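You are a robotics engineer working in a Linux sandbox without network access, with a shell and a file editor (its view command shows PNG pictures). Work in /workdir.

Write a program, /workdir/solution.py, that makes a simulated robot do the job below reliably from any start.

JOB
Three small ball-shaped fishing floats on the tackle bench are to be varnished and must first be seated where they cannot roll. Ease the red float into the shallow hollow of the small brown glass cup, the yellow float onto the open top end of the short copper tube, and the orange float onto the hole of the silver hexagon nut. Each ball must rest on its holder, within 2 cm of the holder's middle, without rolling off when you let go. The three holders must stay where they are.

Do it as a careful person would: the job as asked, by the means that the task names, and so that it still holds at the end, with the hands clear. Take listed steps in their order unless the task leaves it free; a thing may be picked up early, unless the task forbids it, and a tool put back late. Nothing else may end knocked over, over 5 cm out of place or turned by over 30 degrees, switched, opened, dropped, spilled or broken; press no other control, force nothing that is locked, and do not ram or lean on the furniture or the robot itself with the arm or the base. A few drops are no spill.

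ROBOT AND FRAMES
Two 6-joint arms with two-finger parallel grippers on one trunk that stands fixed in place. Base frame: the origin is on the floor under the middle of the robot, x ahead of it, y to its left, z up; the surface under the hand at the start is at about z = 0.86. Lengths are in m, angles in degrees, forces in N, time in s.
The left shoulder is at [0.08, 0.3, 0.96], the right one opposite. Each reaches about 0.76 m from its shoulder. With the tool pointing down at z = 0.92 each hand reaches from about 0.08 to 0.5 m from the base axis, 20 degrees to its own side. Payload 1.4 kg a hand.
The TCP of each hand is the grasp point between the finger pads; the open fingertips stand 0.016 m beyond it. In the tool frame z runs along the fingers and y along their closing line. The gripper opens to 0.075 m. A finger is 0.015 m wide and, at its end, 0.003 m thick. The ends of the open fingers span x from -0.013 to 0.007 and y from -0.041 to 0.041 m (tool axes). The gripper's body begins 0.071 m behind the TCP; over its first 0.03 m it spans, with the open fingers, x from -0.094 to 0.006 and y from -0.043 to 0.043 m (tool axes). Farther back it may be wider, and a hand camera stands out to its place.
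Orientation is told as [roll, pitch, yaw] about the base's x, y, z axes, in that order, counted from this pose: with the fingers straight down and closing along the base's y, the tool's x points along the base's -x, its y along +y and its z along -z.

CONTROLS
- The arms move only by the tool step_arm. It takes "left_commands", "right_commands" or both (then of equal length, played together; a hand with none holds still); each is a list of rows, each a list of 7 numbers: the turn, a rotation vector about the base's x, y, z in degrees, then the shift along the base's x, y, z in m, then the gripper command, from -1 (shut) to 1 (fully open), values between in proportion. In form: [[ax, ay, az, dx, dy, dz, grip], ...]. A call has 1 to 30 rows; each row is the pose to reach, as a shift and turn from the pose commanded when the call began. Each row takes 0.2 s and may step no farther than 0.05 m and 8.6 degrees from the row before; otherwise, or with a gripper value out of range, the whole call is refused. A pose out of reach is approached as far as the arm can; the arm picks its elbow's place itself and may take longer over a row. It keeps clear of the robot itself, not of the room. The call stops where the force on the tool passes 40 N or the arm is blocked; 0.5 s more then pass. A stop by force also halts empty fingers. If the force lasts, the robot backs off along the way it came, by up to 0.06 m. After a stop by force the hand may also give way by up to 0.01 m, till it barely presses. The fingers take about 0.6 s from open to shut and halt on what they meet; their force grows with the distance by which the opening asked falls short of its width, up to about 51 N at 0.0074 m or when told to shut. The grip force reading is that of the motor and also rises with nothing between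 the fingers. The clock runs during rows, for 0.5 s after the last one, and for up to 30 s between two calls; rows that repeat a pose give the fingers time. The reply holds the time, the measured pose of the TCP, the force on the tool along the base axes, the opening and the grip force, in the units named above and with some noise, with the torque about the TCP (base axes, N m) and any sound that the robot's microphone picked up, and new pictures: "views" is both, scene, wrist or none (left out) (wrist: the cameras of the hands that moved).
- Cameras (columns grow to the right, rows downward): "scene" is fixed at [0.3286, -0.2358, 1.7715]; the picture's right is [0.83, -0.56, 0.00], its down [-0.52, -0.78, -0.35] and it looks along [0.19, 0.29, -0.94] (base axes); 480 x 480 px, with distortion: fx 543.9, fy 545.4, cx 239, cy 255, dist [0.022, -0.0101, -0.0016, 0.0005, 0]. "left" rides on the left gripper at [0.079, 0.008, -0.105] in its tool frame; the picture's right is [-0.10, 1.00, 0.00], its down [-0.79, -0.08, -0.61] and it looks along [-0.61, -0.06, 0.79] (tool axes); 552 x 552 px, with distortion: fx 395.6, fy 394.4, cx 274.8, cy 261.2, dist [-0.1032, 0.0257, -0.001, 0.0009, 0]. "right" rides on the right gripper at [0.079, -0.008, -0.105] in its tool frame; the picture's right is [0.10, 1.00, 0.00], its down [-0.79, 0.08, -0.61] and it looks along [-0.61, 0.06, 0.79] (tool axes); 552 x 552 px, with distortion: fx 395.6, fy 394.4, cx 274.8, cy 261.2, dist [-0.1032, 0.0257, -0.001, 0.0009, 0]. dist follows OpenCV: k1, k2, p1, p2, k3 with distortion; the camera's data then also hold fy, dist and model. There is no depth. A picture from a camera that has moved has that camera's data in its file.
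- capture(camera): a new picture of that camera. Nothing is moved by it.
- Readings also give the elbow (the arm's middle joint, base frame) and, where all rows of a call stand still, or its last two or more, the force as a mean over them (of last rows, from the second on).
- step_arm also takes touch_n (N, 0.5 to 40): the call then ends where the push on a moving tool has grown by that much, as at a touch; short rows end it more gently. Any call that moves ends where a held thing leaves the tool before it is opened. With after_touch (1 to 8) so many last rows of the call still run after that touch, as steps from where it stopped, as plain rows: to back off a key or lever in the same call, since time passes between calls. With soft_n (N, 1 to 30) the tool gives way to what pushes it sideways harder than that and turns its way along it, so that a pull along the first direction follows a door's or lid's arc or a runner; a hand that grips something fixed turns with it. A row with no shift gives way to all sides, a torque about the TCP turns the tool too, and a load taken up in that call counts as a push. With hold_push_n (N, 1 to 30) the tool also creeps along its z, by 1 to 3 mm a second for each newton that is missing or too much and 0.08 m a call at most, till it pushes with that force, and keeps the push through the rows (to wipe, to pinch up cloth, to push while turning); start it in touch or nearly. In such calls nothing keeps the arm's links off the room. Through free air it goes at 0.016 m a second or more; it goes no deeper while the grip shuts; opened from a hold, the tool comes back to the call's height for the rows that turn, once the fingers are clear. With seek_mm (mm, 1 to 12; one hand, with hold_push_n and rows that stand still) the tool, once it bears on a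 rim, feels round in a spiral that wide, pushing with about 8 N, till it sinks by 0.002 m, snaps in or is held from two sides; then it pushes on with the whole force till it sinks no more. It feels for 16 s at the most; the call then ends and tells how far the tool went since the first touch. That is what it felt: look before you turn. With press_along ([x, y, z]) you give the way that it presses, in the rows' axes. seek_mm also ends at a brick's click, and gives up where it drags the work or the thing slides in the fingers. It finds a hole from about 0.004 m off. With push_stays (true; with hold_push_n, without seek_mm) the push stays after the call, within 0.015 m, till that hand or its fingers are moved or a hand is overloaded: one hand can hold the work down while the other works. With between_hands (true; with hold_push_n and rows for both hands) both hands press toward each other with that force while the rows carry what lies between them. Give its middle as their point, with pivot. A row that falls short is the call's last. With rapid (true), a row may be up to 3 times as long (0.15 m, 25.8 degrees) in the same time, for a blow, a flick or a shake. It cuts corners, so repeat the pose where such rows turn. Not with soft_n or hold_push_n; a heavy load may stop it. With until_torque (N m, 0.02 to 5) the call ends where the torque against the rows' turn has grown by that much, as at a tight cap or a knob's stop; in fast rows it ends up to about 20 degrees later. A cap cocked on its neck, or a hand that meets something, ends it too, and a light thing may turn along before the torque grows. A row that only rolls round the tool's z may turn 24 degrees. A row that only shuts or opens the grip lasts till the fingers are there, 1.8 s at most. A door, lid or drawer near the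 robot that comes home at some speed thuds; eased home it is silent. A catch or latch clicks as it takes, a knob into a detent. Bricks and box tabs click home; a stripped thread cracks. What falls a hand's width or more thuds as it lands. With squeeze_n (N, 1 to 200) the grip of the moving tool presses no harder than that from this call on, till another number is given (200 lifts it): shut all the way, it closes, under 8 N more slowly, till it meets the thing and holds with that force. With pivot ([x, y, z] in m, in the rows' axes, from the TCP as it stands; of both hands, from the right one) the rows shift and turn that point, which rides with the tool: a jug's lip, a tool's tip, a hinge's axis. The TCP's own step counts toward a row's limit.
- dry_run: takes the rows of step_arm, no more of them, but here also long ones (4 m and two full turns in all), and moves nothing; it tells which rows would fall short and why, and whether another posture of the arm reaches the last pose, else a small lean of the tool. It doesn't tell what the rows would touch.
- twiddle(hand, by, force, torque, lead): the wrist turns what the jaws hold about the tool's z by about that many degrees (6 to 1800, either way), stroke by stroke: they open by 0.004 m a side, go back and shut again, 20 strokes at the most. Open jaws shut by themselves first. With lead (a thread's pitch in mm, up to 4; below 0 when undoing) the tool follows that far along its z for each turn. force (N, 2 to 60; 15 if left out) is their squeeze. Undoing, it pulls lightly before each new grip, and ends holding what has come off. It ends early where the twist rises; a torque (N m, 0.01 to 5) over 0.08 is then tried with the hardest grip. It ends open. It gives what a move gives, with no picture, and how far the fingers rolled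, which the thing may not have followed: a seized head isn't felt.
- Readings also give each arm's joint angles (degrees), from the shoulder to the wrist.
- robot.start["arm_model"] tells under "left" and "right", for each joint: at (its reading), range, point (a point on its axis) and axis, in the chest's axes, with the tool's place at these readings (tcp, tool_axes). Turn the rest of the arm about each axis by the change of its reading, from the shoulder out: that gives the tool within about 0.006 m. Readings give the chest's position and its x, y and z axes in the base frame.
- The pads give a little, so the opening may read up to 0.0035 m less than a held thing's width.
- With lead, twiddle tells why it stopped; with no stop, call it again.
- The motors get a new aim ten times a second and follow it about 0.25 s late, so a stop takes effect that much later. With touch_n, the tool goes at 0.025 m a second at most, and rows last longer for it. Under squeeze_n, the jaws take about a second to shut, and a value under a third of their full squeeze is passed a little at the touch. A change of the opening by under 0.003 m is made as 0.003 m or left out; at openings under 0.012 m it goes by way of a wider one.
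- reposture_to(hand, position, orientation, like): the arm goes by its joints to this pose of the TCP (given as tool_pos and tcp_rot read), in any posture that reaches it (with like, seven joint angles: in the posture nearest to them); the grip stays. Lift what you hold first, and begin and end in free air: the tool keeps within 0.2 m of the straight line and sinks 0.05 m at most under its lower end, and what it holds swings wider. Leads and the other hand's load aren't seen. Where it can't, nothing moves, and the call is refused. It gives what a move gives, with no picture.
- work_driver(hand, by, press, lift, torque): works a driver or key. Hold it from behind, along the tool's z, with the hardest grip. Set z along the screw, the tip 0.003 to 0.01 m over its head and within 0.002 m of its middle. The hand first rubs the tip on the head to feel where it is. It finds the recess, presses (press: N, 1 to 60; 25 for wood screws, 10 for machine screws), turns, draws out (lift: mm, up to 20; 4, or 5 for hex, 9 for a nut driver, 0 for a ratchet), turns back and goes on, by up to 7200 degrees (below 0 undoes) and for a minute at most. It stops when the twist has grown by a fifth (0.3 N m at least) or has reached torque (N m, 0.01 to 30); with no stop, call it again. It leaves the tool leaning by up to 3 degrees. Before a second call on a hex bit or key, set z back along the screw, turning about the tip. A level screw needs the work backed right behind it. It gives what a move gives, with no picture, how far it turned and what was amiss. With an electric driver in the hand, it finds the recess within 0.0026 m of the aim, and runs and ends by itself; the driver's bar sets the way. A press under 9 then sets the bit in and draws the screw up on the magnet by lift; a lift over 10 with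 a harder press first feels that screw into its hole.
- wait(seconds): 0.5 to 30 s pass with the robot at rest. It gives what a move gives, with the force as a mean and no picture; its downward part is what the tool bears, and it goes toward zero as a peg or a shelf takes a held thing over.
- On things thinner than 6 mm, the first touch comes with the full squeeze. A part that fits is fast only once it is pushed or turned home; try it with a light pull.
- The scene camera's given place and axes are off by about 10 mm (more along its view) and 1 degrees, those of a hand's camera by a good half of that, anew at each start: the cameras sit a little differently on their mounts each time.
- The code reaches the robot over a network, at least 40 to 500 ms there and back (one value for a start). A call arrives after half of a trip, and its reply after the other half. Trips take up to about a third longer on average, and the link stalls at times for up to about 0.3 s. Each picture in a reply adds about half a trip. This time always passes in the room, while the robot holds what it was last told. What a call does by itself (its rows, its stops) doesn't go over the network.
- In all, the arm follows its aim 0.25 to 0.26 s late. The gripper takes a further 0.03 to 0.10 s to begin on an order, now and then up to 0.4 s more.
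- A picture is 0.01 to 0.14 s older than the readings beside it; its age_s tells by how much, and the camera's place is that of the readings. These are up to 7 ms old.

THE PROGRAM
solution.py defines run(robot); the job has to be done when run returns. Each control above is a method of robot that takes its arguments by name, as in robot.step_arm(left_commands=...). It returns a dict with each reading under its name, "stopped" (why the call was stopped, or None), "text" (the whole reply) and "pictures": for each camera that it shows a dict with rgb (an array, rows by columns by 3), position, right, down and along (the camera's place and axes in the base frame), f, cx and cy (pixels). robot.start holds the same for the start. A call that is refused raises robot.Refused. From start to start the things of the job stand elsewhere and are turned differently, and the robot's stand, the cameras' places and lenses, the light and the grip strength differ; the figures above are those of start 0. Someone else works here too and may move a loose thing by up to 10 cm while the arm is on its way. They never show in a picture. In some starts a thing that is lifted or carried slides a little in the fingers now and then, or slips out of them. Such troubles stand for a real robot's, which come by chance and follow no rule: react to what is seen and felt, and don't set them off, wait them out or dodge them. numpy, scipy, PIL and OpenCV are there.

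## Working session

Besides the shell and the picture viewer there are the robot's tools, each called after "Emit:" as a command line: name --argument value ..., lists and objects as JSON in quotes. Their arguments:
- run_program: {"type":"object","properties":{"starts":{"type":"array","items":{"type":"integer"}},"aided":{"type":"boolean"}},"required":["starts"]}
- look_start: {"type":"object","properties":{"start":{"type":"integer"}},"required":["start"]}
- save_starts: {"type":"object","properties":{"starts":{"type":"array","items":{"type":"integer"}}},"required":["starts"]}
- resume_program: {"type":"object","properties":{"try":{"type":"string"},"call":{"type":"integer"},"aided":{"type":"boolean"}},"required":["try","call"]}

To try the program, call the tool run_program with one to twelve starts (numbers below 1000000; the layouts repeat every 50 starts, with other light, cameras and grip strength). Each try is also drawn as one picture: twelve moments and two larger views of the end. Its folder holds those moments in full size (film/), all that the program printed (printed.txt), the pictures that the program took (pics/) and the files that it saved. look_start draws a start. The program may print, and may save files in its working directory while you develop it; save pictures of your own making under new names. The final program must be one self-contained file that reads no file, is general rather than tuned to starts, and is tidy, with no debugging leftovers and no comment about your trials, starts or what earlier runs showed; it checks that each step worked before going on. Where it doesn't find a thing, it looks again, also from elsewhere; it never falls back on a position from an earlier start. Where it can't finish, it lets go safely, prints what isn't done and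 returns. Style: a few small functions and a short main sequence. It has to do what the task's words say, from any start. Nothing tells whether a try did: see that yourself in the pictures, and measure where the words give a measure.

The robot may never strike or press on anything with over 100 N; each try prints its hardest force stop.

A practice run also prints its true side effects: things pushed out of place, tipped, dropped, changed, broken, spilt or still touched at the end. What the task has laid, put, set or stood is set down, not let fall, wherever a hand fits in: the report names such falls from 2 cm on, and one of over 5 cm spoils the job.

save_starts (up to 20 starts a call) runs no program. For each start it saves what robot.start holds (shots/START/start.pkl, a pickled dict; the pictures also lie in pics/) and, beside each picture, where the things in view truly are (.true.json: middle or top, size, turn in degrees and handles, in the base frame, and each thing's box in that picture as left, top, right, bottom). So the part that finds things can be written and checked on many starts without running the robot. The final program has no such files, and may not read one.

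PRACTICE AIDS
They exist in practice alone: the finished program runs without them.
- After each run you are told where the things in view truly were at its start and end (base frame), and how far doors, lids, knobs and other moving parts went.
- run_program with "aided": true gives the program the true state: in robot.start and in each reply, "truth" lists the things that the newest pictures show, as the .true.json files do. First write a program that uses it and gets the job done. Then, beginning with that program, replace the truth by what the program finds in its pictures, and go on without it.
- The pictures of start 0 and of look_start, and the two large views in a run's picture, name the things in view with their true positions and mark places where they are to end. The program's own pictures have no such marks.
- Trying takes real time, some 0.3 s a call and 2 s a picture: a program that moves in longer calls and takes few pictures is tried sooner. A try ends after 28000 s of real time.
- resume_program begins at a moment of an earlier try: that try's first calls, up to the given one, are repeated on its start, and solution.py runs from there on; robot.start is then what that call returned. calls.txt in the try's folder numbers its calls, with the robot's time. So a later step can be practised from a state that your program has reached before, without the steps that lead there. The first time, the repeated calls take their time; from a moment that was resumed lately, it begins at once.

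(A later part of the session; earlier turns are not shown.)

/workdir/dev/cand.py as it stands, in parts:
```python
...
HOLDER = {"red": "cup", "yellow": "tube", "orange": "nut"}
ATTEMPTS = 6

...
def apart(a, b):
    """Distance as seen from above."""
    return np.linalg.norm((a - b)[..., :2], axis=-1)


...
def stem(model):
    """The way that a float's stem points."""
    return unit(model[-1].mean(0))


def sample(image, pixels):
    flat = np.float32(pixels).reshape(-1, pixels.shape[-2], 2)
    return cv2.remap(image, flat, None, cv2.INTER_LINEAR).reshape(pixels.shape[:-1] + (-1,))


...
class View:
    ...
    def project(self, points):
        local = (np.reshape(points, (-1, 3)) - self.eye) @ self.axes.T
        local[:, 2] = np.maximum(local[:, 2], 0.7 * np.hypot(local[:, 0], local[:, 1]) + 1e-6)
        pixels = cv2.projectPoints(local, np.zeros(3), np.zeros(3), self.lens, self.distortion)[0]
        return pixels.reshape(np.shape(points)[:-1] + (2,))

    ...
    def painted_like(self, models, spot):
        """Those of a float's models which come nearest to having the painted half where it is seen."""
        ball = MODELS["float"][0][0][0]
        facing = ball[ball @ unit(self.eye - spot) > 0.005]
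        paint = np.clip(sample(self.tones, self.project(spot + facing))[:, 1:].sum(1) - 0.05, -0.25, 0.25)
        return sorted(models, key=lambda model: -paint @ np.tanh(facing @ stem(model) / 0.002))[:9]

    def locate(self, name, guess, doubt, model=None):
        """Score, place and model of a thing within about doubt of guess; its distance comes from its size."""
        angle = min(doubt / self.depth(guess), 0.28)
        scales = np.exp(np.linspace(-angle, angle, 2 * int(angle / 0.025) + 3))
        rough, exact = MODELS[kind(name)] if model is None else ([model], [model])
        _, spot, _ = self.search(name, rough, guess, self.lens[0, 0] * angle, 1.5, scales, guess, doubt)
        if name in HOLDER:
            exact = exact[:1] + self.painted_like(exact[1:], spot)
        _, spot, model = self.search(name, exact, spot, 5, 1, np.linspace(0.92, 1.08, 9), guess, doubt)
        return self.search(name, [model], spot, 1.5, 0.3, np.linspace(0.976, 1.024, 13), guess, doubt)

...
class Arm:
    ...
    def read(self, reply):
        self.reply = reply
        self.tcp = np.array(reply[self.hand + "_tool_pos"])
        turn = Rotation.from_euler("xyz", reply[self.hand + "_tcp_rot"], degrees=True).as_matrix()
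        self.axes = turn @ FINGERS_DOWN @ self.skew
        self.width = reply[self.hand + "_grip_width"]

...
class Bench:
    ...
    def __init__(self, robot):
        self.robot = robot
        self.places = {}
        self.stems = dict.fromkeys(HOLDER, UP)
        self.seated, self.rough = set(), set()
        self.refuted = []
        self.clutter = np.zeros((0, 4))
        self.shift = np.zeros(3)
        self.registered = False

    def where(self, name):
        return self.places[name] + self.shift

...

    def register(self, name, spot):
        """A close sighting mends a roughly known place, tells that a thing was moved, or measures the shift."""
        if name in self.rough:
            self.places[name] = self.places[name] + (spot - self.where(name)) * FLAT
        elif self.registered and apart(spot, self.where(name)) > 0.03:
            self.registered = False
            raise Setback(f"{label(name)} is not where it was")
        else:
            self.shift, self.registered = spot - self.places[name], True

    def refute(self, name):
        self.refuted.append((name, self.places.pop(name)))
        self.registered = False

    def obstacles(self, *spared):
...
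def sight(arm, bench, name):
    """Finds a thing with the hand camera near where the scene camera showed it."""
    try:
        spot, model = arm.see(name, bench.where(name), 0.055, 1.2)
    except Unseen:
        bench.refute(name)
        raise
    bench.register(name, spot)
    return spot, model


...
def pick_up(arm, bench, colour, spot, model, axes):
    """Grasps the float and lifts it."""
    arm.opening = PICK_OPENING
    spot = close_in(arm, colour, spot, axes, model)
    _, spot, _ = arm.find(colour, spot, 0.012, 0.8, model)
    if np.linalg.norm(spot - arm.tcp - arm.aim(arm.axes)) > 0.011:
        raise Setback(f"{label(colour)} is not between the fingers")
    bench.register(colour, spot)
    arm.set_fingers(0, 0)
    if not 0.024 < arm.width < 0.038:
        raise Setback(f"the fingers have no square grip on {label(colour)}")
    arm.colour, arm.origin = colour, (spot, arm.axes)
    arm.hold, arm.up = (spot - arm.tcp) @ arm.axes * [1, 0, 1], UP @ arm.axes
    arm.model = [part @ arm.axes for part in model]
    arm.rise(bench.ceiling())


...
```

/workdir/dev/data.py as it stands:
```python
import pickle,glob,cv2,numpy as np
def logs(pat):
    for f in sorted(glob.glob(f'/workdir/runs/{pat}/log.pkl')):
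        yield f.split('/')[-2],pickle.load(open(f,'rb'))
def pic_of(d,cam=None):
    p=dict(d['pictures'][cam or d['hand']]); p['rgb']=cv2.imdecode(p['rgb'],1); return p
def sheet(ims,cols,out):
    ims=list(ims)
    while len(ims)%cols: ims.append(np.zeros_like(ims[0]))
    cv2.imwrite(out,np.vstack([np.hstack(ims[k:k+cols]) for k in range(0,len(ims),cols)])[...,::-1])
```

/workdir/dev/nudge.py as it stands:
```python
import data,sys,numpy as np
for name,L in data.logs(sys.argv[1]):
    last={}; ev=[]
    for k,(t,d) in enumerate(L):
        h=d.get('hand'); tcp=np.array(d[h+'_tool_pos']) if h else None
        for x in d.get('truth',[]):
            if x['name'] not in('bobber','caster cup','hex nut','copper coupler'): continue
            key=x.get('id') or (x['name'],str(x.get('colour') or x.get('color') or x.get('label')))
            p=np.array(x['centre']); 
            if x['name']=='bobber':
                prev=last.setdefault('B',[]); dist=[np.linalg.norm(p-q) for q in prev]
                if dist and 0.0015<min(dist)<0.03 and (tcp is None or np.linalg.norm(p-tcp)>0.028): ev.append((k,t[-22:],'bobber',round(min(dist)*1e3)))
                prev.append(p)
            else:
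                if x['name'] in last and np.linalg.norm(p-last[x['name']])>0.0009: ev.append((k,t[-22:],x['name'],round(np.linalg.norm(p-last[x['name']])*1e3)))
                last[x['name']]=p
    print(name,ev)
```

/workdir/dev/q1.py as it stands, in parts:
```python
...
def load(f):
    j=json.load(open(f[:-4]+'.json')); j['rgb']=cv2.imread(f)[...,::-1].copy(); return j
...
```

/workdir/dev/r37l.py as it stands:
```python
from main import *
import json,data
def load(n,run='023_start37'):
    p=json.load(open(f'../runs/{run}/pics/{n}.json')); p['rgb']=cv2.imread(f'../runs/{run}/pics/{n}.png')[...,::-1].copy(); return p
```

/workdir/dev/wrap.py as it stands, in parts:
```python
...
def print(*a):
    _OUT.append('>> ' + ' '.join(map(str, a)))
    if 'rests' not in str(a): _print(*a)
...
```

```bash
cd /workdir/dev && export OMP_NUM_THREADS=1; python - <<'EOF'
s=open('cand.py').read()
def rep(a,b):
    global s
    assert s.count(a)==1,(a,s.count(a)); s=s.replace(a,b)
rep('''        """Those of a float's models which come nearest to having the painted half where it is seen."""
''','''        """The first of a float's models, and others only if they have the painted half far more where it is seen."""
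''')
rep('''        paint = np.clip(sample(self.tones, self.project(spot + facing))[:, 1:].sum(1) - 0.05, -0.25, 0.25)
        return sorted(models, key=lambda model: -paint @ np.tanh(facing @ stem(model) / 0.002))[:9]
''','''        paint = np.clip(4 * sample(self.tones, self.project(spot + facing))[:, 1:].sum(1) - 0.2, -1, 1)
        fits = np.array([np.mean(paint * np.tanh(facing @ stem(model) / 0.002)) for model in models])
        return models[:1] + [models[k] for k in fits.argsort()[-9:] if fits.max() > fits[0] + 0.22]
''')
rep('''            exact = exact[:1] + self.painted_like(exact[1:], spot)
''','''            exact = self.painted_like(exact, spot)
''')
rep('ATTEMPTS = 6','ATTEMPTS = 8')
rep('''        self.shift = np.zeros(3)
        self.registered = False
''','''        self.shift, self.measured_by = np.zeros(3), None
''')
rep('def register(self, name, spot):','def register(self, hand, name, spot):')
rep('''        elif self.registered and apart(spot, self.where(name)) > 0.03:
            self.registered = False
''','''        elif self.measured_by == hand and apart(spot, self.where(name)) > 0.03:
            self.measured_by = None
''')
rep('self.shift, self.registered = spot - self.places[name], True','self.shift, self.measured_by = spot - self.places[name], hand')
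rep('''        self.refuted.append((name, self.places.pop(name)))
        self.registered = False
''','''        self.refuted.append((name, self.places.pop(name)))
        self.measured_by = None
''')
rep('bench.register(name, spot)','bench.register(arm.hand, name, spot)')
rep('bench.register(colour, spot)','bench.register(arm.hand, colour, spot)')
rep('0.055, 1.2)','0.055, 1.1 if name in HOLDER else 1.2)')
open('cand.py','w').write(s)
EOF
grep -n registered cand.py; awk 'length>120' cand.py; python ly.py; cat cand.py wrap.py > ../solution.py
```

```text
Traceback (most recent call last):
  File "/workdir/dev/ly.py", line 5, in <module>
    p=load(n); v=main.View(p); cases.append((n,p,None,'red',v.at_height(v.eye+v.rays(np.array([px],float))[0],0.876),0.055))
  File "/workdir/dev/r37l.py", line 4, in load
    p=json.load(open(f'../runs/{run}/pics/{n}.json')); p['rgb']=cv2.imread(f'../runs/{run}/pics/{n}.png')[...,::-1].copy(); return p
                ~~~~^^^^^^^^^^^^^^^^^^^^^^^^^^^^^^^^
FileNotFoundError: [Errno 2] No such file or directory: '../runs/023_start37/pics/098_left.json'
```

Emit:
run_program --starts '[23,123,118,140,49,99,40,173]' --aided true

```text
start 23: the program ran to its end; ended at 211 s after 76 calls; force stops 0; side effects: none; picture: runs/044_start23/film.png
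truly, at the start (base frame, m): bobber middle [0.422, 0.083, 0.876], turned 112.0 degrees; copper coupler middle [0.665, 0.26, 0.877], turned -68.0 degrees; bobber middle [0.527, 0.021, 0.876], turned -100.0 degrees; caster cup middle [0.709, 0.008, 0.866], turned -70.0 degrees; bobber middle [0.474, -0.208, 0.876], turned 90.0 degrees; hex nut middle [0.7, -0.155, 0.865], turned 135.0 degrees; reel cloth middle [0.47, -0.36, 0.86], its own corners [[0.563, -0.457, 0.86], [0.556, -0.257, 0.86], [0.377, -0.263, 0.86], [0.384, -0.463, 0.86]], 100% lying open; paint brush middle [0.381, 0.23, 0.868], turned 90.0 degrees; sanding block middle [0.421, 0.45, 0.875], turned 90.0 degrees; varnish tin middle [0.631, -0.31, 0.895], turned 0.0 degrees; right top tackle chest drawer middle [0.614, -0.109, 0.703], slid to 0.0 (shut 0.0, open 0.385); middle top tackle chest drawer middle [0.615, 0.305, 0.702], slid to 0.0 (shut 0.0, open 0.385); dock lamp switch middle [0.746, -0.41, 0.938], turned to -0.0 degrees (shut 0.0, open 50.0); reel spool middle [0.47, 0.64, 0.878], turned -90.0 degrees; spooler crank middle [0.67, 0.366, 0.977], turned to 0.0 degrees (shut 0.0, open 360.0); dock lamp middle [0.772, -0.381, 1.0], turned -90.0 degrees
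truly, at the end (base frame, m): bobber middle [0.669, 0.261, 0.91], turned 156.0 degrees; copper coupler middle [0.665, 0.26, 0.877], turned -68.0 degrees; bobber middle [0.711, 0.007, 0.888], turned -73.0 degrees; caster cup middle [0.709, 0.008, 0.866], turned -70.0 degrees; bobber middle [0.698, -0.153, 0.886], turned 102.0 degrees; sanding block middle [0.421, 0.45, 0.875], turned 90.0 degrees; reel cloth middle [0.47, -0.36, 0.86], its own corners [[0.563, -0.457, 0.86], [0.556, -0.257, 0.86], [0.377, -0.263, 0.86], [0.384, -0.463, 0.86]], 100% lying open; paint brush middle [0.381, 0.23, 0.868], turned 90.0 degrees; reel spool middle [0.47, 0.64, 0.878], turned -90.0 degrees; dock sign middle [0.47, -0.73, 0.88], turned -90.0 degrees; reel spool middle [0.47, 0.73, 0.878], turned -90.0 degrees; varnish tin middle [0.631, -0.31, 0.895], turned 0.0 degrees; spooler crank middle [0.67, 0.366, 0.977], turned to 0.0 degrees (shut 0.0, open 360.0)
truly, parts that move: right top tackle chest drawer slides from 0 (shut) to 385 (open) mm: 0 at the start, 0 to 0 on the way, 0 at the end; middle top tackle chest drawer slides from 0 (shut) to 385 (open) mm: 0 at the start, 0 to 0 on the way, 0 at the end; dock lamp switch turns from 0 (shut) to 50 (open) degrees: -0 at the start, -0 to -0 on the way, -0 at the end; spooler crank turns from 0 (shut) to 360 (open) degrees: 0 at the start, 0 to 0 on the way, 0 at the end; charger switch turns from 0 (shut) to 50 (open) degrees: -0 at the start, -0 to -0 on the way, -0 at the end; right second tackle chest drawer slides from 0 (shut) to 385 (open) mm: 0 at the start, 0 to 0 on the way, 0 at the end
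Setback: the left hand's camera does not see the yellow float

start 123: the program ran to its end; ended at 188 s after 66 calls; force stops 0; side effects: none; picture: runs/044_start123/film.png
truly, at the start (base frame, m): bobber middle [0.422, 0.083, 0.876], turned 112.0 degrees; copper coupler middle [0.665, 0.26, 0.877], turned -68.0 degrees; bobber middle [0.527, 0.021, 0.876], turned -100.0 degrees; caster cup middle [0.709, 0.008, 0.866], turned -70.0 degrees; bobber middle [0.474, -0.208, 0.876], turned 90.0 degrees; hex nut middle [0.7, -0.155, 0.865], turned 135.0 degrees; reel cloth middle [0.47, -0.36, 0.86], its own corners [[0.563, -0.457, 0.86], [0.556, -0.257, 0.86], [0.377, -0.263, 0.86], [0.384, -0.463, 0.86]], 100% lying open; paint brush middle [0.381, 0.23, 0.868], turned 90.0 degrees; sanding block middle [0.421, 0.45, 0.875], turned 90.0 degrees; varnish tin middle [0.631, -0.31, 0.895], turned 0.0 degrees; right top tackle chest drawer middle [0.614, -0.109, 0.703], slid to 0.0 (shut 0.0, open 0.385); middle top tackle chest drawer middle [0.615, 0.305, 0.702], slid to 0.0 (shut 0.0, open 0.385); reel spool middle [0.47, 0.64, 0.878], turned -90.0 degrees; spooler crank middle [0.67, 0.366, 0.977], turned to 0.0 degrees (shut 0.0, open 360.0); dock lamp middle [0.772, -0.381, 1.0], turned -90.0 degrees; battery pack middle [0.82, -0.19, 0.905], turned 0.0 degrees
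truly, at the end (base frame, m): bobber middle [0.664, 0.261, 0.91], turned 144.0 degrees; copper coupler middle [0.666, 0.26, 0.877], turned -68.0 degrees; bobber middle [0.709, 0.009, 0.888], turned -114.0 degrees; caster cup middle [0.709, 0.008, 0.866], turned -70.0 degrees; bobber middle [0.701, -0.155, 0.886], turned 102.0 degrees; sanding block middle [0.421, 0.45, 0.875], turned 90.0 degrees; reel cloth middle [0.47, -0.36, 0.86], its own corners [[0.563, -0.457, 0.86], [0.556, -0.257, 0.86], [0.377, -0.263, 0.86], [0.384, -0.463, 0.86]], 100% lying open; paint brush middle [0.381, 0.23, 0.868], turned 90.0 degrees; reel spool middle [0.47, 0.64, 0.878], turned -90.0 degrees; reel spool middle [0.47, 0.73, 0.878], turned -90.0 degrees; dock sign middle [0.47, -0.73, 0.88], turned -90.0 degrees; varnish tin middle [0.631, -0.31, 0.895], turned 0.0 degrees; spooler crank middle [0.67, 0.366, 0.977], turned to 0.0 degrees (shut 0.0, open 360.0)
truly, parts that move: right top tackle chest drawer slides from 0 (shut) to 385 (open) mm: 0 at the start, 0 to 0 on the way, 0 at the end; middle top tackle chest drawer slides from 0 (shut) to 385 (open) mm: 0 at the start, 0 to 0 on the way, 0 at the end; spooler crank turns from 0 (shut) to 360 (open) degrees: 0 at the start, 0 to 0 on the way, 0 at the end; charger switch turns from 0 (shut) to 50 (open) degrees: -0 at the start, -0 to -0 on the way, -0 at the end; right second tackle chest drawer slides from 0 (shut) to 385 (open) mm: 0 at the start, 0 to 0 on the way, 0 at the end; dock lamp switch turns from 0 (shut) to 50 (open) degrees: -0 at the start, -0 to -0 on the way, -0 at the end

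start 118: the program ran to its end; ended at 194 s after 68 calls; force stops 0; side effects: none; picture: runs/044_start118/film.png
truly, at the start (base frame, m): bobber middle [0.496, 0.003, 0.876], turned -108.0 degrees; copper coupler middle [0.482, 0.232, 0.877], turned 95.0 degrees; bobber middle [0.568, -0.145, 0.876], turned -116.0 degrees; caster cup middle [0.697, -0.102, 0.866], turned -156.0 degrees; bobber middle [0.446, -0.083, 0.876], turned -53.0 degrees; hex nut middle [0.697, -0.165, 0.865], turned -99.0 degrees; reel cloth middle [0.47, -0.36, 0.86], its own corners [[0.563, -0.457, 0.86], [0.556, -0.257, 0.86], [0.377, -0.263, 0.86], [0.384, -0.463, 0.86]], 100% lying open; paint brush middle [0.393, 0.23, 0.868], turned 90.0 degrees; sanding block middle [0.433, 0.45, 0.875], turned 90.0 degrees; varnish tin middle [0.643, -0.31, 0.895], turned 0.0 degrees; right top tackle chest drawer middle [0.614, -0.109, 0.703], slid to 0.0 (shut 0.0, open 0.385); middle top tackle chest drawer middle [0.615, 0.305, 0.702], slid to 0.0 (shut 0.0, open 0.385); spooler crank middle [0.67, 0.366, 0.977], turned to 0.0 degrees (shut 0.0, open 360.0); dock lamp middle [0.784, -0.381, 1.0], turned -90.0 degrees; battery pack middle [0.82, -0.19, 0.905], turned 0.0 degrees
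truly, at the end (base frame, m): bobber middle [0.485, 0.233, 0.91], turned -73.0 degrees; copper coupler middle [0.482, 0.232, 0.877], turned 95.0 degrees; bobber middle [0.7, -0.1, 0.888], turned -104.0 degrees; caster cup middle [0.697, -0.102, 0.866], turned -156.0 degrees; bobber middle [0.701, -0.165, 0.886], turned -49.0 degrees; hex nut middle [0.697, -0.165, 0.865], turned -99.0 degrees; sanding block middle [0.433, 0.45, 0.875], turned 90.0 degrees; reel cloth middle [0.47, -0.36, 0.86], its own corners [[0.563, -0.457, 0.86], [0.556, -0.257, 0.86], [0.377, -0.263, 0.86], [0.384, -0.463, 0.86]], 100% lying open; paint brush middle [0.393, 0.23, 0.868], turned 90.0 degrees; dock sign middle [0.47, -0.73, 0.88], turned -90.0 degrees; spooler crank middle [0.67, 0.366, 0.977], turned to 0.0 degrees (shut 0.0, open 360.0); varnish tin middle [0.643, -0.31, 0.895], turned 0.0 degrees
truly, parts that move: right top tackle chest drawer slides from 0 (shut) to 385 (open) mm: 0 at the start, 0 to 0 on the way, 0 at the end; middle top tackle chest drawer slides from 0 (shut) to 385 (open) mm: 0 at the start, 0 to 0 on the way, 0 at the end; spooler crank turns from 0 (shut) to 360 (open) degrees: 0 at the start, 0 to 0 on the way, 0 at the end; charger switch turns from 0 (shut) to 50 (open) degrees: -0 at the start, -0 to -0 on the way, -0 at the end; dock lamp switch turns from 0 (shut) to 50 (open) degrees: -0 at the start, -0 to -0 on the way, -0 at the end

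start 140: the program ran to its end; ended at 256 s after 79 calls; force stops 0; side effects: none; picture: runs/044_start140/film.png
truly, at the start (base frame, m): bobber middle [0.495, 0.018, 0.876], turned -29.0 degrees; copper coupler middle [0.7, 0.14, 0.877], turned 30.0 degrees; bobber middle [0.418, -0.029, 0.876], turned -116.0 degrees; caster cup middle [0.623, -0.001, 0.866], turned 1.0 degrees; bobber middle [0.418, -0.198, 0.876], turned -156.0 degrees; hex nut middle [0.746, -0.235, 0.865], turned 102.0 degrees; reel cloth middle [0.47, -0.36, 0.86], its own corners [[0.563, -0.457, 0.86], [0.556, -0.257, 0.86], [0.377, -0.263, 0.86], [0.384, -0.463, 0.86]], 100% lying open; paint brush middle [0.47, 0.23, 0.868], turned 90.0 degrees; sanding block middle [0.51, 0.45, 0.875], turned 90.0 degrees; middle top tackle chest drawer middle [0.615, 0.305, 0.702], slid to 0.0 (shut 0.0, open 0.385); spooler crank middle [0.67, 0.366, 0.977], turned to 0.0 degrees (shut 0.0, open 360.0); varnish tin middle [0.72, -0.31, 0.895], turned 0.0 degrees; right top tackle chest drawer middle [0.614, -0.109, 0.703], slid to 0.0 (shut 0.0, open 0.385); middle second tackle chest drawer middle [0.615, 0.305, 0.517], slid to 0.0 (shut 0.0, open 0.385); battery pack middle [0.82, -0.19, 0.905], turned 0.0 degrees
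truly, at the end (base frame, m): bobber middle [0.7, 0.14, 0.91], turned 1.0 degrees; copper coupler middle [0.7, 0.14, 0.877], turned 30.0 degrees; bobber middle [0.623, 0.0, 0.888], turned -100.0 degrees; caster cup middle [0.623, -0.001, 0.866], turned 1.0 degrees; bobber middle [0.742, -0.236, 0.886], turned -157.0 degrees; hex nut middle [0.746, -0.235, 0.865], turned 102.0 degrees; reel cloth middle [0.47, -0.36, 0.86], its own corners [[0.563, -0.457, 0.86], [0.556, -0.257, 0.86], [0.377, -0.263, 0.86], [0.384, -0.463, 0.86]], 100% lying open; sanding block middle [0.51, 0.45, 0.875], turned 90.0 degrees; paint brush middle [0.47, 0.23, 0.868], turned 90.0 degrees; dock sign middle [0.47, -0.73, 0.88], turned -90.0 degrees; spooler crank middle [0.67, 0.366, 0.977], turned to 0.0 degrees (shut 0.0, open 360.0)
truly, parts that move: middle top tackle chest drawer slides from 0 (shut) to 385 (open) mm: 0 at the start, 0 to 0 on the way, 0 at the end; spooler crank turns from 0 (shut) to 360 (open) degrees: 0 at the start, 0 to 0 on the way, 0 at the end; right top tackle chest drawer slides from 0 (shut) to 385 (open) mm: 0 at the start, 0 to 0 on the way, 0 at the end; middle second tackle chest drawer slides from 0 (shut) to 385 (open) mm: 0 at the start, 0 to 0 on the way, 0 at the end; charger switch turns from 0 (shut) to 50 (open) degrees: -0 at the start, -0 to -0 on the way, -0 at the end; right second tackle chest drawer slides from 0 (shut) to 385 (open) mm: 0 at the start, 0 to 0 on the way, 0 at the end; dock lamp switch turns from 0 (shut) to 50 (open) degrees: -0 at the start, -0 to -0 on the way, -0 at the end

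start 49: the program ran to its end; ended at 215 s after 69 calls; force stops 0; side effects: none; picture: runs/044_start49/film.png
truly, at the start (base frame, m): bobber middle [0.523, -0.011, 0.876], turned -104.0 degrees; copper coupler middle [0.706, 0.129, 0.877], turned 151.0 degrees; bobber middle [0.387, -0.024, 0.876], turned -74.0 degrees; caster cup middle [0.695, 0.011, 0.866], turned -75.0 degrees; bobber middle [0.507, -0.127, 0.876], turned -102.0 degrees; hex nut middle [0.689, -0.195, 0.865], turned -52.0 degrees; reel cloth middle [0.47, -0.36, 0.86], its own corners [[0.563, -0.457, 0.86], [0.556, -0.257, 0.86], [0.377, -0.263, 0.86], [0.384, -0.463, 0.86]], 100% lying open; paint brush middle [0.43, 0.184, 0.868], turned 90.0 degrees; sanding block middle [0.47, 0.404, 0.875], turned 90.0 degrees; varnish tin middle [0.68, -0.356, 0.895], turned 0.0 degrees; right top tackle chest drawer middle [0.614, -0.109, 0.703], slid to 0.0 (shut 0.0, open 0.385); middle top tackle chest drawer middle [0.615, 0.305, 0.702], slid to 0.0 (shut 0.0, open 0.385); spooler crank middle [0.67, 0.366, 0.977], turned to 0.0 degrees (shut 0.0, open 360.0); battery pack middle [0.82, -0.19, 0.905], turned 0.0 degrees
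truly, at the end (base frame, m): bobber middle [0.707, 0.129, 0.91], turned -106.0 degrees; copper coupler middle [0.707, 0.129, 0.877], turned 151.0 degrees; bobber middle [0.692, 0.01, 0.888], turned -88.0 degrees; caster cup middle [0.695, 0.011, 0.866], turned -75.0 degrees; bobber middle [0.689, -0.195, 0.886], turned -101.0 degrees; hex nut middle [0.689, -0.195, 0.865], turned -52.0 degrees; sanding block middle [0.47, 0.404, 0.875], turned 90.0 degrees; reel cloth middle [0.47, -0.36, 0.86], its own corners [[0.563, -0.457, 0.86], [0.556, -0.257, 0.86], [0.377, -0.263, 0.86], [0.384, -0.463, 0.86]], 100% lying open; paint brush middle [0.43, 0.184, 0.868], turned 90.0 degrees; dock sign middle [0.47, -0.73, 0.88], turned -90.0 degrees; spooler crank middle [0.67, 0.366, 0.977], turned to 0.0 degrees (shut 0.0, open 360.0); varnish tin middle [0.68, -0.356, 0.895], turned 0.0 degrees; middle top tackle chest drawer middle [0.615, 0.305, 0.702], slid to 0.0 (shut 0.0, open 0.385)
truly, parts that move: right top tackle chest drawer slides from 0 (shut) to 385 (open) mm: 0 at the start, 0 to 0 on the way, 0 at the end; middle top tackle chest drawer slides from 0 (shut) to 385 (open) mm: 0 at the start, 0 to 0 on the way, 0 at the end; spooler crank turns from 0 (shut) to 360 (open) degrees: 0 at the start, 0 to 0 on the way, 0 at the end; charger switch turns from 0 (shut) to 50 (open) degrees: -0 at the start, -0 to -0 on the way, -0 at the end; right second tackle chest drawer slides from 0 (shut) to 385 (open) mm: 0 at the start, 0 to 0 on the way, 0 at the end

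start 99: the program ran to its end; ended at 195 s after 71 calls; force stops 0; side effects: none; picture: runs/044_start99/film.png
truly, at the start (base frame, m): bobber middle [0.523, -0.011, 0.876], turned -104.0 degrees; copper coupler middle [0.706, 0.129, 0.877], turned 151.0 degrees; bobber middle [0.387, -0.024, 0.876], turned -74.0 degrees; caster cup middle [0.695, 0.011, 0.866], turned -75.0 degrees; bobber middle [0.507, -0.127, 0.876], turned -102.0 degrees; hex nut middle [0.689, -0.195, 0.865], turned -52.0 degrees; reel cloth middle [0.47, -0.36, 0.86], its own corners [[0.563, -0.457, 0.86], [0.556, -0.257, 0.86], [0.377, -0.263, 0.86], [0.384, -0.463, 0.86]], 100% lying open; paint brush middle [0.43, 0.184, 0.868], turned 90.0 degrees; sanding block middle [0.47, 0.404, 0.875], turned 90.0 degrees; varnish tin middle [0.68, -0.356, 0.895], turned 0.0 degrees; right top tackle chest drawer middle [0.614, -0.109, 0.703], slid to 0.0 (shut 0.0, open 0.385); middle top tackle chest drawer middle [0.615, 0.305, 0.702], slid to 0.0 (shut 0.0, open 0.385); spooler crank middle [0.67, 0.366, 0.977], turned to 0.0 degrees (shut 0.0, open 360.0); dock lamp switch middle [0.795, -0.456, 0.938], turned to -0.0 degrees (shut 0.0, open 50.0); dock sign middle [0.47, -0.73, 0.88], turned -90.0 degrees; battery pack middle [0.82, -0.19, 0.905], turned 0.0 degrees
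truly, at the end (base frame, m): bobber middle [0.702, 0.131, 0.91], turned -95.0 degrees; copper coupler middle [0.706, 0.129, 0.877], turned 151.0 degrees; bobber middle [0.698, 0.011, 0.888], turned -77.0 degrees; caster cup middle [0.695, 0.011, 0.866], turned -75.0 degrees; bobber middle [0.688, -0.194, 0.886], turned -102.0 degrees; sanding block middle [0.47, 0.404, 0.875], turned 90.0 degrees; reel cloth middle [0.47, -0.36, 0.86], its own corners [[0.563, -0.457, 0.86], [0.556, -0.257, 0.86], [0.377, -0.263, 0.86], [0.384, -0.463, 0.86]], 100% lying open; paint brush middle [0.43, 0.184, 0.868], turned 90.0 degrees; dock sign middle [0.47, -0.73, 0.88], turned -90.0 degrees; spooler crank middle [0.67, 0.366, 0.977], turned to 0.0 degrees (shut 0.0, open 360.0); varnish tin middle [0.68, -0.356, 0.895], turned 0.0 degrees; middle top tackle chest drawer middle [0.615, 0.305, 0.702], slid to 0.0 (shut 0.0, open 0.385)
truly, parts that move: right top tackle chest drawer slides from 0 (shut) to 385 (open) mm: 0 at the start, 0 to 0 on the way, 0 at the end; middle top tackle chest drawer slides from 0 (shut) to 385 (open) mm: 0 at the start, 0 to 0 on the way, 0 at the end; spooler crank turns from 0 (shut) to 360 (open) degrees: 0 at the start, 0 to 0 on the way, 0 at the end; dock lamp switch turns from 0 (shut) to 50 (open) degrees: -0 at the start, -0 to -0 on the way, -0 at the end; charger switch turns from 0 (shut) to 50 (open) degrees: -0 at the start, -0 to -0 on the way, -0 at the end; right second tackle chest drawer slides from 0 (shut) to 385 (open) mm: 0 at the start, 0 to 0 on the way, 0 at the end

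start 40: the program ran to its end; ended at 225 s after 70 calls; force stops 0; side effects: none; picture: runs/044_start40/film.png
truly, at the start (base frame, m): bobber middle [0.495, 0.018, 0.876], turned -29.0 degrees; copper coupler middle [0.7, 0.14, 0.877], turned 30.0 degrees; bobber middle [0.418, -0.029, 0.876], turned -116.0 degrees; caster cup middle [0.623, -0.001, 0.866], turned 1.0 degrees; bobber middle [0.418, -0.198, 0.876], turned -156.0 degrees; hex nut middle [0.746, -0.235, 0.865], turned 102.0 degrees; reel cloth middle [0.47, -0.36, 0.86], its own corners [[0.563, -0.457, 0.86], [0.556, -0.257, 0.86], [0.377, -0.263, 0.86], [0.384, -0.463, 0.86]], 100% lying open; paint brush middle [0.47, 0.23, 0.868], turned 90.0 degrees; sanding block middle [0.51, 0.45, 0.875], turned 90.0 degrees; middle top tackle chest drawer middle [0.615, 0.305, 0.702], slid to 0.0 (shut 0.0, open 0.385); spooler crank middle [0.67, 0.366, 0.977], turned to 0.0 degrees (shut 0.0, open 360.0); varnish tin middle [0.72, -0.31, 0.895], turned 0.0 degrees; right top tackle chest drawer middle [0.614, -0.109, 0.703], slid to 0.0 (shut 0.0, open 0.385); middle second tackle chest drawer middle [0.615, 0.305, 0.517], slid to 0.0 (shut 0.0, open 0.385); dock sign middle [0.47, -0.73, 0.88], turned -90.0 degrees; battery pack middle [0.82, -0.19, 0.905], turned 0.0 degrees
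truly, at the end (base frame, m): bobber middle [0.702, 0.139, 0.91], turned 1.0 degrees; copper coupler middle [0.7, 0.14, 0.877], turned 30.0 degrees; bobber middle [0.621, -0.005, 0.888], turned -127.0 degrees; caster cup middle [0.623, -0.001, 0.866], turned 1.0 degrees; bobber middle [0.754, -0.238, 0.886], turned 171.0 degrees; hex nut middle [0.748, -0.235, 0.865], turned 102.0 degrees; reel cloth middle [0.47, -0.36, 0.86], its own corners [[0.563, -0.457, 0.86], [0.556, -0.257, 0.86], [0.377, -0.263, 0.86], [0.384, -0.463, 0.86]], 100% lying open; paint brush middle [0.47, 0.23, 0.868], turned 90.0 degrees; dock sign middle [0.47, -0.73, 0.88], turned -90.0 degrees; spooler crank middle [0.67, 0.366, 0.977], turned to 0.0 degrees (shut 0.0, open 360.0)
truly, parts that move: middle top tackle chest drawer slides from 0 (shut) to 385 (open) mm: 0 at the start, 0 to 0 on the way, 0 at the end; spooler crank turns from 0 (shut) to 360 (open) degrees: 0 at the start, 0 to 0 on the way, 0 at the end; right top tackle chest drawer slides from 0 (shut) to 385 (open) mm: 0 at the start, 0 to 0 on the way, 0 at the end; middle second tackle chest drawer slides from 0 (shut) to 385 (open) mm: 0 at the start, 0 to 0 on the way, 0 at the end; aerator switch turns from 0 (shut) to 50 (open) degrees: -0 at the start, -0 to -0 on the way, -0 at the end; charger switch turns from 0 (shut) to 50 (open) degrees: -0 at the start, -0 to -0 on the way, -0 at the end; right second tackle chest drawer slides from 0 (shut) to 385 (open) mm: 0 at the start, 0 to 0 on the way, 0 at the end; dock lamp switch turns from 0 (shut) to 50 (open) degrees: -0 at the start, -0 to -0 on the way, -0 at the end

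start 173: the program ran to its end; ended at 218 s after 74 calls; force stops 0; side effects: none; picture: runs/044_start173/film.png
truly, at the start (base frame, m): bobber middle [0.422, 0.083, 0.876], turned 112.0 degrees; copper coupler middle [0.665, 0.26, 0.877], turned -68.0 degrees; bobber middle [0.527, 0.021, 0.876], turned -100.0 degrees; caster cup middle [0.709, 0.008, 0.866], turned -70.0 degrees; bobber middle [0.474, -0.208, 0.876], turned 90.0 degrees; hex nut middle [0.7, -0.155, 0.865], turned 135.0 degrees; reel cloth middle [0.47, -0.36, 0.86], its own corners [[0.563, -0.457, 0.86], [0.556, -0.257, 0.86], [0.377, -0.263, 0.86], [0.384, -0.463, 0.86]], 100% lying open; paint brush middle [0.381, 0.23, 0.868], turned 90.0 degrees; sanding block middle [0.421, 0.45, 0.875], turned 90.0 degrees; varnish tin middle [0.631, -0.31, 0.895], turned 0.0 degrees; right top tackle chest drawer middle [0.614, -0.109, 0.703], slid to 0.0 (shut 0.0, open 0.385); middle top tackle chest drawer middle [0.615, 0.305, 0.702], slid to 0.0 (shut 0.0, open 0.385); reel spool middle [0.47, 0.64, 0.878], turned -90.0 degrees; spooler crank middle [0.67, 0.366, 0.977], turned to 0.0 degrees (shut 0.0, open 360.0); dock lamp middle [0.772, -0.381, 1.0], turned -90.0 degrees; battery pack middle [0.82, -0.19, 0.905], turned 0.0 degrees
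truly, at the end (base frame, m): bobber middle [0.668, 0.261, 0.91], turned 142.0 degrees; copper coupler middle [0.665, 0.26, 0.877], turned -68.0 degrees; bobber middle [0.709, 0.008, 0.888], turned -80.0 degrees; caster cup middle [0.709, 0.008, 0.866], turned -70.0 degrees; bobber middle [0.701, -0.155, 0.886], turned 91.0 degrees; hex nut middle [0.7, -0.155, 0.865], turned 135.0 degrees; sanding block middle [0.421, 0.45, 0.875], turned 90.0 degrees; reel cloth middle [0.47, -0.36, 0.86], its own corners [[0.563, -0.457, 0.86], [0.556, -0.257, 0.86], [0.377, -0.263, 0.86], [0.384, -0.463, 0.86]], 100% lying open; paint brush middle [0.381, 0.23, 0.868], turned 90.0 degrees; reel spool middle [0.47, 0.64, 0.878], turned -90.0 degrees; dock sign middle [0.47, -0.73, 0.88], turned -90.0 degrees; reel spool middle [0.47, 0.73, 0.878], turned -90.0 degrees; varnish tin middle [0.631, -0.31, 0.895], turned 0.0 degrees; spooler crank middle [0.67, 0.366, 0.977], turned to 0.0 degrees (shut 0.0, open 360.0)
truly, parts that move: right top tackle chest drawer slides from 0 (shut) to 385 (open) mm: 0 at the start, 0 to 0 on the way, 0 at the end; middle top tackle chest drawer slides from 0 (shut) to 385 (open) mm: 0 at the start, 0 to 0 on the way, 0 at the end; spooler crank turns from 0 (shut) to 360 (open) degrees: 0 at the start, 0 to 0 on the way, 0 at the end; charger switch turns from 0 (shut) to 50 (open) degrees: -0 at the start, -0 to -0 on the way, -0 at the end; right second tackle chest drawer slides from 0 (shut) to 385 (open) mm: 0 at the start, 0 to 0 on the way, 0 at the end; middle second tackle chest drawer slides from 0 (shut) to 385 (open) mm: 0 at the start, 0 to 0 on the way, 0 at the end; dock lamp switch turns from 0 (shut) to 50 (open) degrees: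 -0 at the start, -0 to -0 on the way, -0 at the end
Setback: the left hand's camera does not see the red float
```

```bash
cd /workdir/dev && export OMP_NUM_THREADS=1; python p4.py -v '044_*'; python nudge.py '044_*' | head -30; grep -n -A60 'plan orange' ../runs/044_start40/out.txt | sed -n 40,110p
```

```text
start118 22 r cup  lean 51 legs 5 miss [ 0.5 -0.2  2.6] held [ 3.5  0.7  1.0] tilt 2 creep [ 0.7  0.1 -2.0] end [ 3.5  0.7  0.0] 0
start118 44 l tube lean 31 legs 5 miss [ 0.7  0.7 -0.1] held [ 0.9  1.1  1.0] tilt 3 creep [ 2.2  0.2  0.8] end [ 2.8  1.4  0.0] 0
start118 63 r nut  lean 49 legs 5 miss [ 2.7 -2.9  3.0] held [ 3.5 -1.9  1.0] tilt 0 creep [ 0.7  1.2 -1.6] end [ 3.5 -1.9  0.0] 0
start123 21 l cup  lean 61 legs 5 miss [ 0.8  0.0  0.7] held [-0.4  0.9  1.0] tilt 4 creep [-0.7  0.1 -6.9] end [-0.4  0.9  0.0] 0
start123 41 l tube lean 38 legs 5 miss [-1.4  0.9  0.1] held [-2.0  2.0  0.0] tilt 0 creep [ 2.3 -0.2 -7.9] end [-2.0  1.0  0.0] 0
start123 61 r nut  lean 49 legs 5 miss [-0.1 -0.8  1.1] held [ 0.0  0.0  1.0] tilt 1 creep [ 0.5 -0.0 -0.5] end [ 1.0 -0.2  0.0] 0
start140 23 l cup  lean 46 legs 5 miss [-0.8  0.3  0.6] held [-1.4  0.3  1.0] tilt 3 creep [ 0.3  1.0  0.4] end [-0.5  0.9  0.0] 0
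start140 45 l tube lean 50 legs 5 miss [ 0.2 -0.2 -0.1] held [ 0.0  0.0  0.0] tilt 0 creep [-0.3 -1.5  0.5] end [ 0.0  0.0  0.0] 0
start140 74 r nut  lean 63 legs 7 miss [-0.4  0.7  1.2] held [-5.1 -0.7  0.0] tilt 2 creep [ 0.6  1.3  0.5] end [-4.1 -0.8  0.0] 0
start173 27 l cup  lean 62 legs 5 miss [ 1.3  0.0  0.7] held [-4.1 -0.5  3.0] tilt 9 creep [ 0.5  0.4  0.5] end [ 0.0  0.0  0.0] 0
start173 48 l tube lean 40 legs 5 miss [ 3.8  0.6  2.2] held [ 3.0  1.0  3.0] tilt 1 creep [ 0.3  0.1  0.4] end [ 3.0  1.0  0.0] 0
start173 69 r nut  lean 51 legs 5 miss [-0.1 -0.1  0.8] held [ 1.0 -0.0  0.0] tilt 1 creep [ 0.8  0.2 -0.4] end [ 1.0 -0.0  0.0] 0
start23  22 l cup  lean 61 legs 5 miss [ 1.1  0.4  1.1] held [-1.3  0.6  3.0] tilt 11 creep [ 0.3  0.6  0.7] end [ 2.2 -0.2  0.0] 0
start23  51 l tube lean 41 legs 6 miss [ 4.2  0.5  0.8] held [ 3.0  1.1  1.0] tilt 3 creep [-4.2  0.2 -6.4] end [ 4.0  1.1  0.0] 0
start23  71 r nut  lean 52 legs 5 miss [-0.4  1.1  0.4] held [-3.2  1.6  1.0] tilt 2 creep [ 0.2 -0.2 -0.1] end [-2.2  1.7  0.0] 0
start40  22 r cup  lean 50 legs 5 miss [ 1.3  0.2  1.3] held [-3.0 -1.9  2.0] tilt 5 creep [-0.1  0.1  0.1] end [-3.5 -2.8  0.0] 0
start40  43 l tube lean 53 legs 5 miss [ 2.0 -0.9  2.0] held [ 2.1 -0.7  2.0] tilt 1 creep [ 0.1 -1.0  0.8] end [ 2.1 -0.7  0.0] 0
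start40  65 r nut  lean 64 legs 6 miss [ 1.0 -0.3  1.9] held [ 4.4 -0.8  2.0] tilt 6 creep [ 0.2  0.2 -0.5] end [ 6.6 -1.2  0.0] 0
start49  22 r cup  lean 59 legs 5 miss [-0.4  0.1  0.7] held [-2.2  0.1  2.0] tilt 8 creep [ 1.4  0.1  1.5] end [-3.1  0.5  0.0] 0
start49  43 l tube lean 58 legs 5 miss [ 0.1  0.2 -0.3] held [-2.2  0.3  1.0] tilt 5 creep [ 1.0  0.1 -2.0] end [ 0.0  0.0  0.0] 0
start49  64 r nut  lean 44 legs 5 miss [-0.9  0.4  1.1] held [-1.0  0.3  1.0] tilt 2 creep [ 1.5  0.2 -0.5] end [ 0.0  0.0  0.0] 0
start99  22 r cup  lean 60 legs 5 miss [ 1.2 -0.8  0.9] held [-1.0 -1.7  2.0] tilt 8 creep [-0.0 -0.1  0.1] end [ 2.6 -1.5  0.0] 0
start99  44 l tube lean 54 legs 5 miss [-0.6 -0.2  1.5] held [-4.3  1.3  1.0] tilt 2 creep [ 0.2  0.4 -0.1] end [-4.3  1.3  0.0] 0
start99  66 r nut  lean 44 legs 6 miss [-0.1 -0.0 -0.2] held [-1.7  1.5  0.0] tilt 1 creep [ 0.8 -0.2 -2.3] end [-0.7  1.2  0.0] 0
24 held|miss|end mean [-0.5  0.2  1.3  0.7 -0.0  1.0  0.5  0.1  0.0] sd [ 2.6  1.1  0.9  1.4  0.8  0.8  2.7  1.1  0.0]
044_start118 []
044_start123 [(40, 'ose_in/descend/advance', 'copper coupler', 1)]
044_start140 [(63, 'ose_in/descend/advance', 'bobber', 20), (64, 'ose_in/descend/advance', 'bobber', 15), (65, 'ose_in/descend/advance', 'bobber', 6), (68, 'at_float/close_in/rise', 'bobber', 18), (69, 'ose_in/descend/advance', 'bobber', 5), (70, 'ose_in/descend/advance', 'bobber', 18), (71, 'ose_in/descend/advance', 'bobber', 5), (72, 'ose_in/descend/advance', 'bobber', 5), (73, 'ose_in/descend/advance', 'bobber', 5)]
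044_start173 []
044_start23 []
044_start40 [(19, 'ose_in/descend/advance', 'bobber', 22), (20, 'ose_in/descend/advance', 'bobber', 13), (21, 'ose_in/descend/advance', 'bobber', 7), (22, 'oat/let_go/set_fingers', 'bobber', 2), (61, 'ose_in/descend/advance', 'bobber', 27), (62, 'ose_in/descend/advance', 'bobber', 11), (63, 'ose_in/descend/advance', 'bobber', 9), (64, 'ose_in/descend/advance', 'bobber', 8), (64, 'ose_in/descend/advance', 'hex nut', 2), (65, 'oat/let_go/set_fingers', 'bobber', 3)]
044_start49 [(42, 'ose_in/descend/advance', 'copper coupler', 1)]
044_start99 [(37, 'pick_up/rise', 'bobber', 13)]
179-    locate nut 2.15 moved [4.8 4.9 1.9]
180-    locate nut 2.17 moved [0. 0. 0.]
181-    skew [ 2.4  4.2 -3. ] mount [ 7.1  3.9 -0.1] 
182-60 seat_float/close_in/descend/advance r [0.7193, -0.2157, 0.947] miss [ 1.8 -0.8  1.8] w0.031 F[-9.7, -2.1, -1.2] 
183-    locate orange 1.72 moved [-0.5  0.4 -0.1]
184-    hold [3.  0.2 7.6]
185-    locate nut 2.10 moved [3.3 5.7 1.8]
186-    locate nut 2.17 moved [ 1.3 -0.4 -0.3]
187-    skew [ 2.5  5.7 -2.9] mount [ 7.1  3.9 -0.1] 
188-61 seat_float/close_in/descend/advance r [0.7336, -0.214, 0.9241] miss [-1.6  0.5 -4.8] w0.031 F[-9.8, -1.0, -0.3] 
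189-    locate orange 1.74 moved [ 0.6 -0.2  0.2]
190-    hold [2.8 0.3 7.7]
191-    locate nut 2.16 moved [2.4 1.6 1.4]
192-62 seat_float/close_in/descend/advance r [0.7458, -0.2146, 0.9253] miss [1.5 1.3 4.5] w0.031 F[-17.4, -3.8, -1.5] 
193-    locate orange 1.85 moved [ 0.5 -0.2 -0.2]
194-    hold [2.8 0.2 8. ]
195-    locate nut 2.07 moved [2.6 3.1 0.8]
196-63 seat_float/close_in/descend/advance r [0.75, -0.215, 0.9179] miss [-0.1 -0.   1.4] w0.031 F[-8.3, -1.1, 0.2] 
197-    locate orange 1.59 moved [-1.6  0.5  0.2]
198-    hold [2.9 0.1 7.2]
199-    locate nut 1.86 moved [ 7.9 -0.4  0.2]
200-64 seat_float/close_in/descend/advance r [0.7568, -0.2158, 0.9184] miss [ 0.9 -0.6  1.9] w0.031 F[-8.7, -1.7, 0.1] 
201-    locate orange 1.69 moved [ 1.1 -0.2  0.4]
202-    hold [2.4 0.3 7.4]
203-    locate nut 2.00 moved [0.1 0.7 1.3]
204-    MISS nut 2.1
205-65 seat_float/let_go/set_fingers r [0.757, -0.2157, 0.9179] miss [ 0.2  0.1 -0.5] w0.049 F[-3.0, -1.1, 1.4] 
```

```bash
cd /workdir/dev && export OMP_NUM_THREADS=1; cat kin.py; cat reach.py | head -60; python - <<'EOF'
import pickle,glob
f=sorted(glob.glob('/workdir/shots/*/start.pkl'))[0]
s=pickle.load(open(f,'rb'))
import pprint; pprint.pprint(s['arm_model']['right'],width=200)
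import data
L=next(data.logs('043_start48'))[1]
for t in L[0][1]['truth']: print(t['name'],t.get('centre'),t.get('size'))
EOF
```

```text
import numpy as np, pickle
from scipy.spatial.transform import Rotation as Rot
from scipy.optimize import least_squares
R0=np.diag([-1.,1,-1])
def fk(m,q,chest=np.array([0,0,.96])):
    R=np.eye(3); t=np.zeros(3); pts=[]
    for i in range(7):
        ax=np.array(m['axis'][i]); p=np.array(m['point'][i])
        pts.append(R@p+t+chest)
        if np.linalg.norm(ax)<.5: continue
        Ri=Rot.from_rotvec(ax/np.linalg.norm(ax)*np.radians(q[i]-m['at'][i])).as_matrix()
        t=R@(p-Ri@p)+t; R=R@Ri
    return R@np.array(m['tcp'])+t+chest, R@np.array(m['tool_axes']).T, np.array(pts)
import sys; sys.path.insert(0,'dev')
from kin import *
st=pickle.load(open('shots/0/start.pkl','rb'))
m=st['arm_model']['left']
# wrist-relative tool poses: pitch (sum), j5, j6
res=[]
for th in range(0,91,2):
  for j5 in range(30,151,4):
    for j6 in range(-116,117,4):
        pass
def rel(th,j5,j6):
    q=[0,26.6,0,93.1,60.3-th,j5,j6]
    p,R,pts=fk(m,q)
    return p-pts[4],R
import itertools
T=[]
for th,j5,j6 in itertools.product(range(0,81,2),range(30,151,5),range(-115,116,5)):
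    if j6<0: continue
    d,R=rel(th,j5,j6)
    z=0.885
    wz=z-d[2]-.96
    L=.510
    rr=np.hypot(np.sqrt(L*L-wz*wz)+.02+d[0],d[1])
    cam=R@np.array([.079,.008,-.105])
    body=min((R@np.array([x,y,-.071]))[2] for x in(-.094,.006) for y in(-.043,.043))
    T.append((th,j5,j6,rr,cam[2],np.degrees(np.arcsin(abs(R[2,1]))),np.degrees(np.arccos(-R[2,2])),body))
T=np.array(T); np.save('dev/T.npy',T)
for r in (.5,.55,.6,.63,.66,.68,.70,.72):
    for ct in (1,10,20,30):
        k=(T[:,3]>=r)&(T[:,5]<=ct)
        if k.any():
            b=T[k][np.argmax(np.minimum(T[k,4],T[k,7]+.02))]; print(r,ct,np.round(b,3))
{'at': [-0.24, 7.81, 0.0, 118.39, 53.37, 90.29, -0.28],
 'axis': [[0.0, 0.0, 1.0], [0.0042, 1.0, 0.0], [0.0, 0.0, 0.0], [0.0042, 1.0, 0.0], [0.0042, 1.0, 0.0], [-1.0, 0.0042, -0.0075], [0.0075, -0.005, -1.0]],
 'point': [[0.06, -0.3, -0.0409], [0.08, -0.3001, 0.0], [0.08, -0.3001, 0.0], [0.1159, -0.3002, 0.2616], [0.349, -0.3012, 0.1653], [0.3891, -0.3014, 0.0916], [0.3498, -0.3014, 0.056]],
 'range': [[-148.0, 173.0], [-88.0, 118.0], [0.0, 0.0], [2.0, 175.0], [-88.0, 88.0], [2.0, 178.0], [-118.0, 118.0]],
 'slides': [False, False, False, False, False, False, False],
 'tcp': [0.3068, -0.3021, -0.0753],
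 'tool_axes': [[-1.0, -0.0007, -0.0075], [-0.0007, 1.0, -0.005], [0.0075, -0.005, -1.0]]}
bobber [0.562, 0.078, 0.876] [0.032, 0.032, 0.032]
copper coupler [0.651, 0.188, 0.877] [0.024, 0.024, 0.034]
bobber [0.491, -0.072, 0.876] [0.032, 0.032, 0.032]
caster cup [0.803, -0.069, 0.866] [0.04, 0.04, 0.012]
bobber [0.485, -0.152, 0.876] [0.032, 0.032, 0.032]
hex nut [0.616, -0.193, 0.865] [0.024, 0.021, 0.01]
reel cloth [0.47, -0.31, 0.86] None
paint brush [0.512, 0.28, 0.868] [0.22, 0.051, 0.017]
sanding block [0.552, 0.5, 0.875] [0.11, 0.062, 0.03]
middle top tackle chest drawer [0.615, 0.355, 0.702] None
spooler crank [0.67, 0.416, 0.977] None
varnish tin [0.762, -0.26, 0.895] [0.09, 0.088, 0.07]
dock sign [0.47, -0.68, 0.88] [0.36, 0.14, 0.04]
charger switch [0.75, 0.06, 0.879] None
middle second tackle chest drawer [0.615, 0.355, 0.517] None
```

```bash
cd /workdir && cp dev/cand.py solution.py && cp dev/cand.py dev/main_v7.py && python -m pyflakes solution.py; ls runs | sed 's/.*start//' | sort -n | uniq | tr '\n' ' '; echo; ls shots | sort -n | tr '\n' ' '; df -h /workdir | tail -1
```

```text
0 1 2 3 4 5 6 7 8 9 10 11 12 13 14 15 16 17 18 19 20 21 22 23 24 25 26 27 28 29 30 31 32 33 34 35 36 37 38 39 40 41 42 43 44 45 46 47 48 49 50 51 52 53 54 55 56 57 58 63 64 66 72 73 78 87 88 90 99 102 103 104 108 110 111 112 115 116 118 119 123 137 140 173 187 
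0 1 2 3 4 5 6 7 8 9 10 11 12 13 14 15 16 17 18 19 20 21 22 23 24 25 26 27 28 29 30 31 32 33 34 35 36 37 38 39 100 101 102 103 104 105 106 107 108 109 110 111 112 113 114 115 116 117 118 119 150 151 152 153 154 155 156 157 158 159 160 161 162 163 164 165 166 167 168 169 200 201 202 203 204 205 206 207 208 209 210 211 212 213 214 215 216 217 218 219 /dev/vda        252G  4.5G   77G   6% /
python3.13: No module named pyflakes
```

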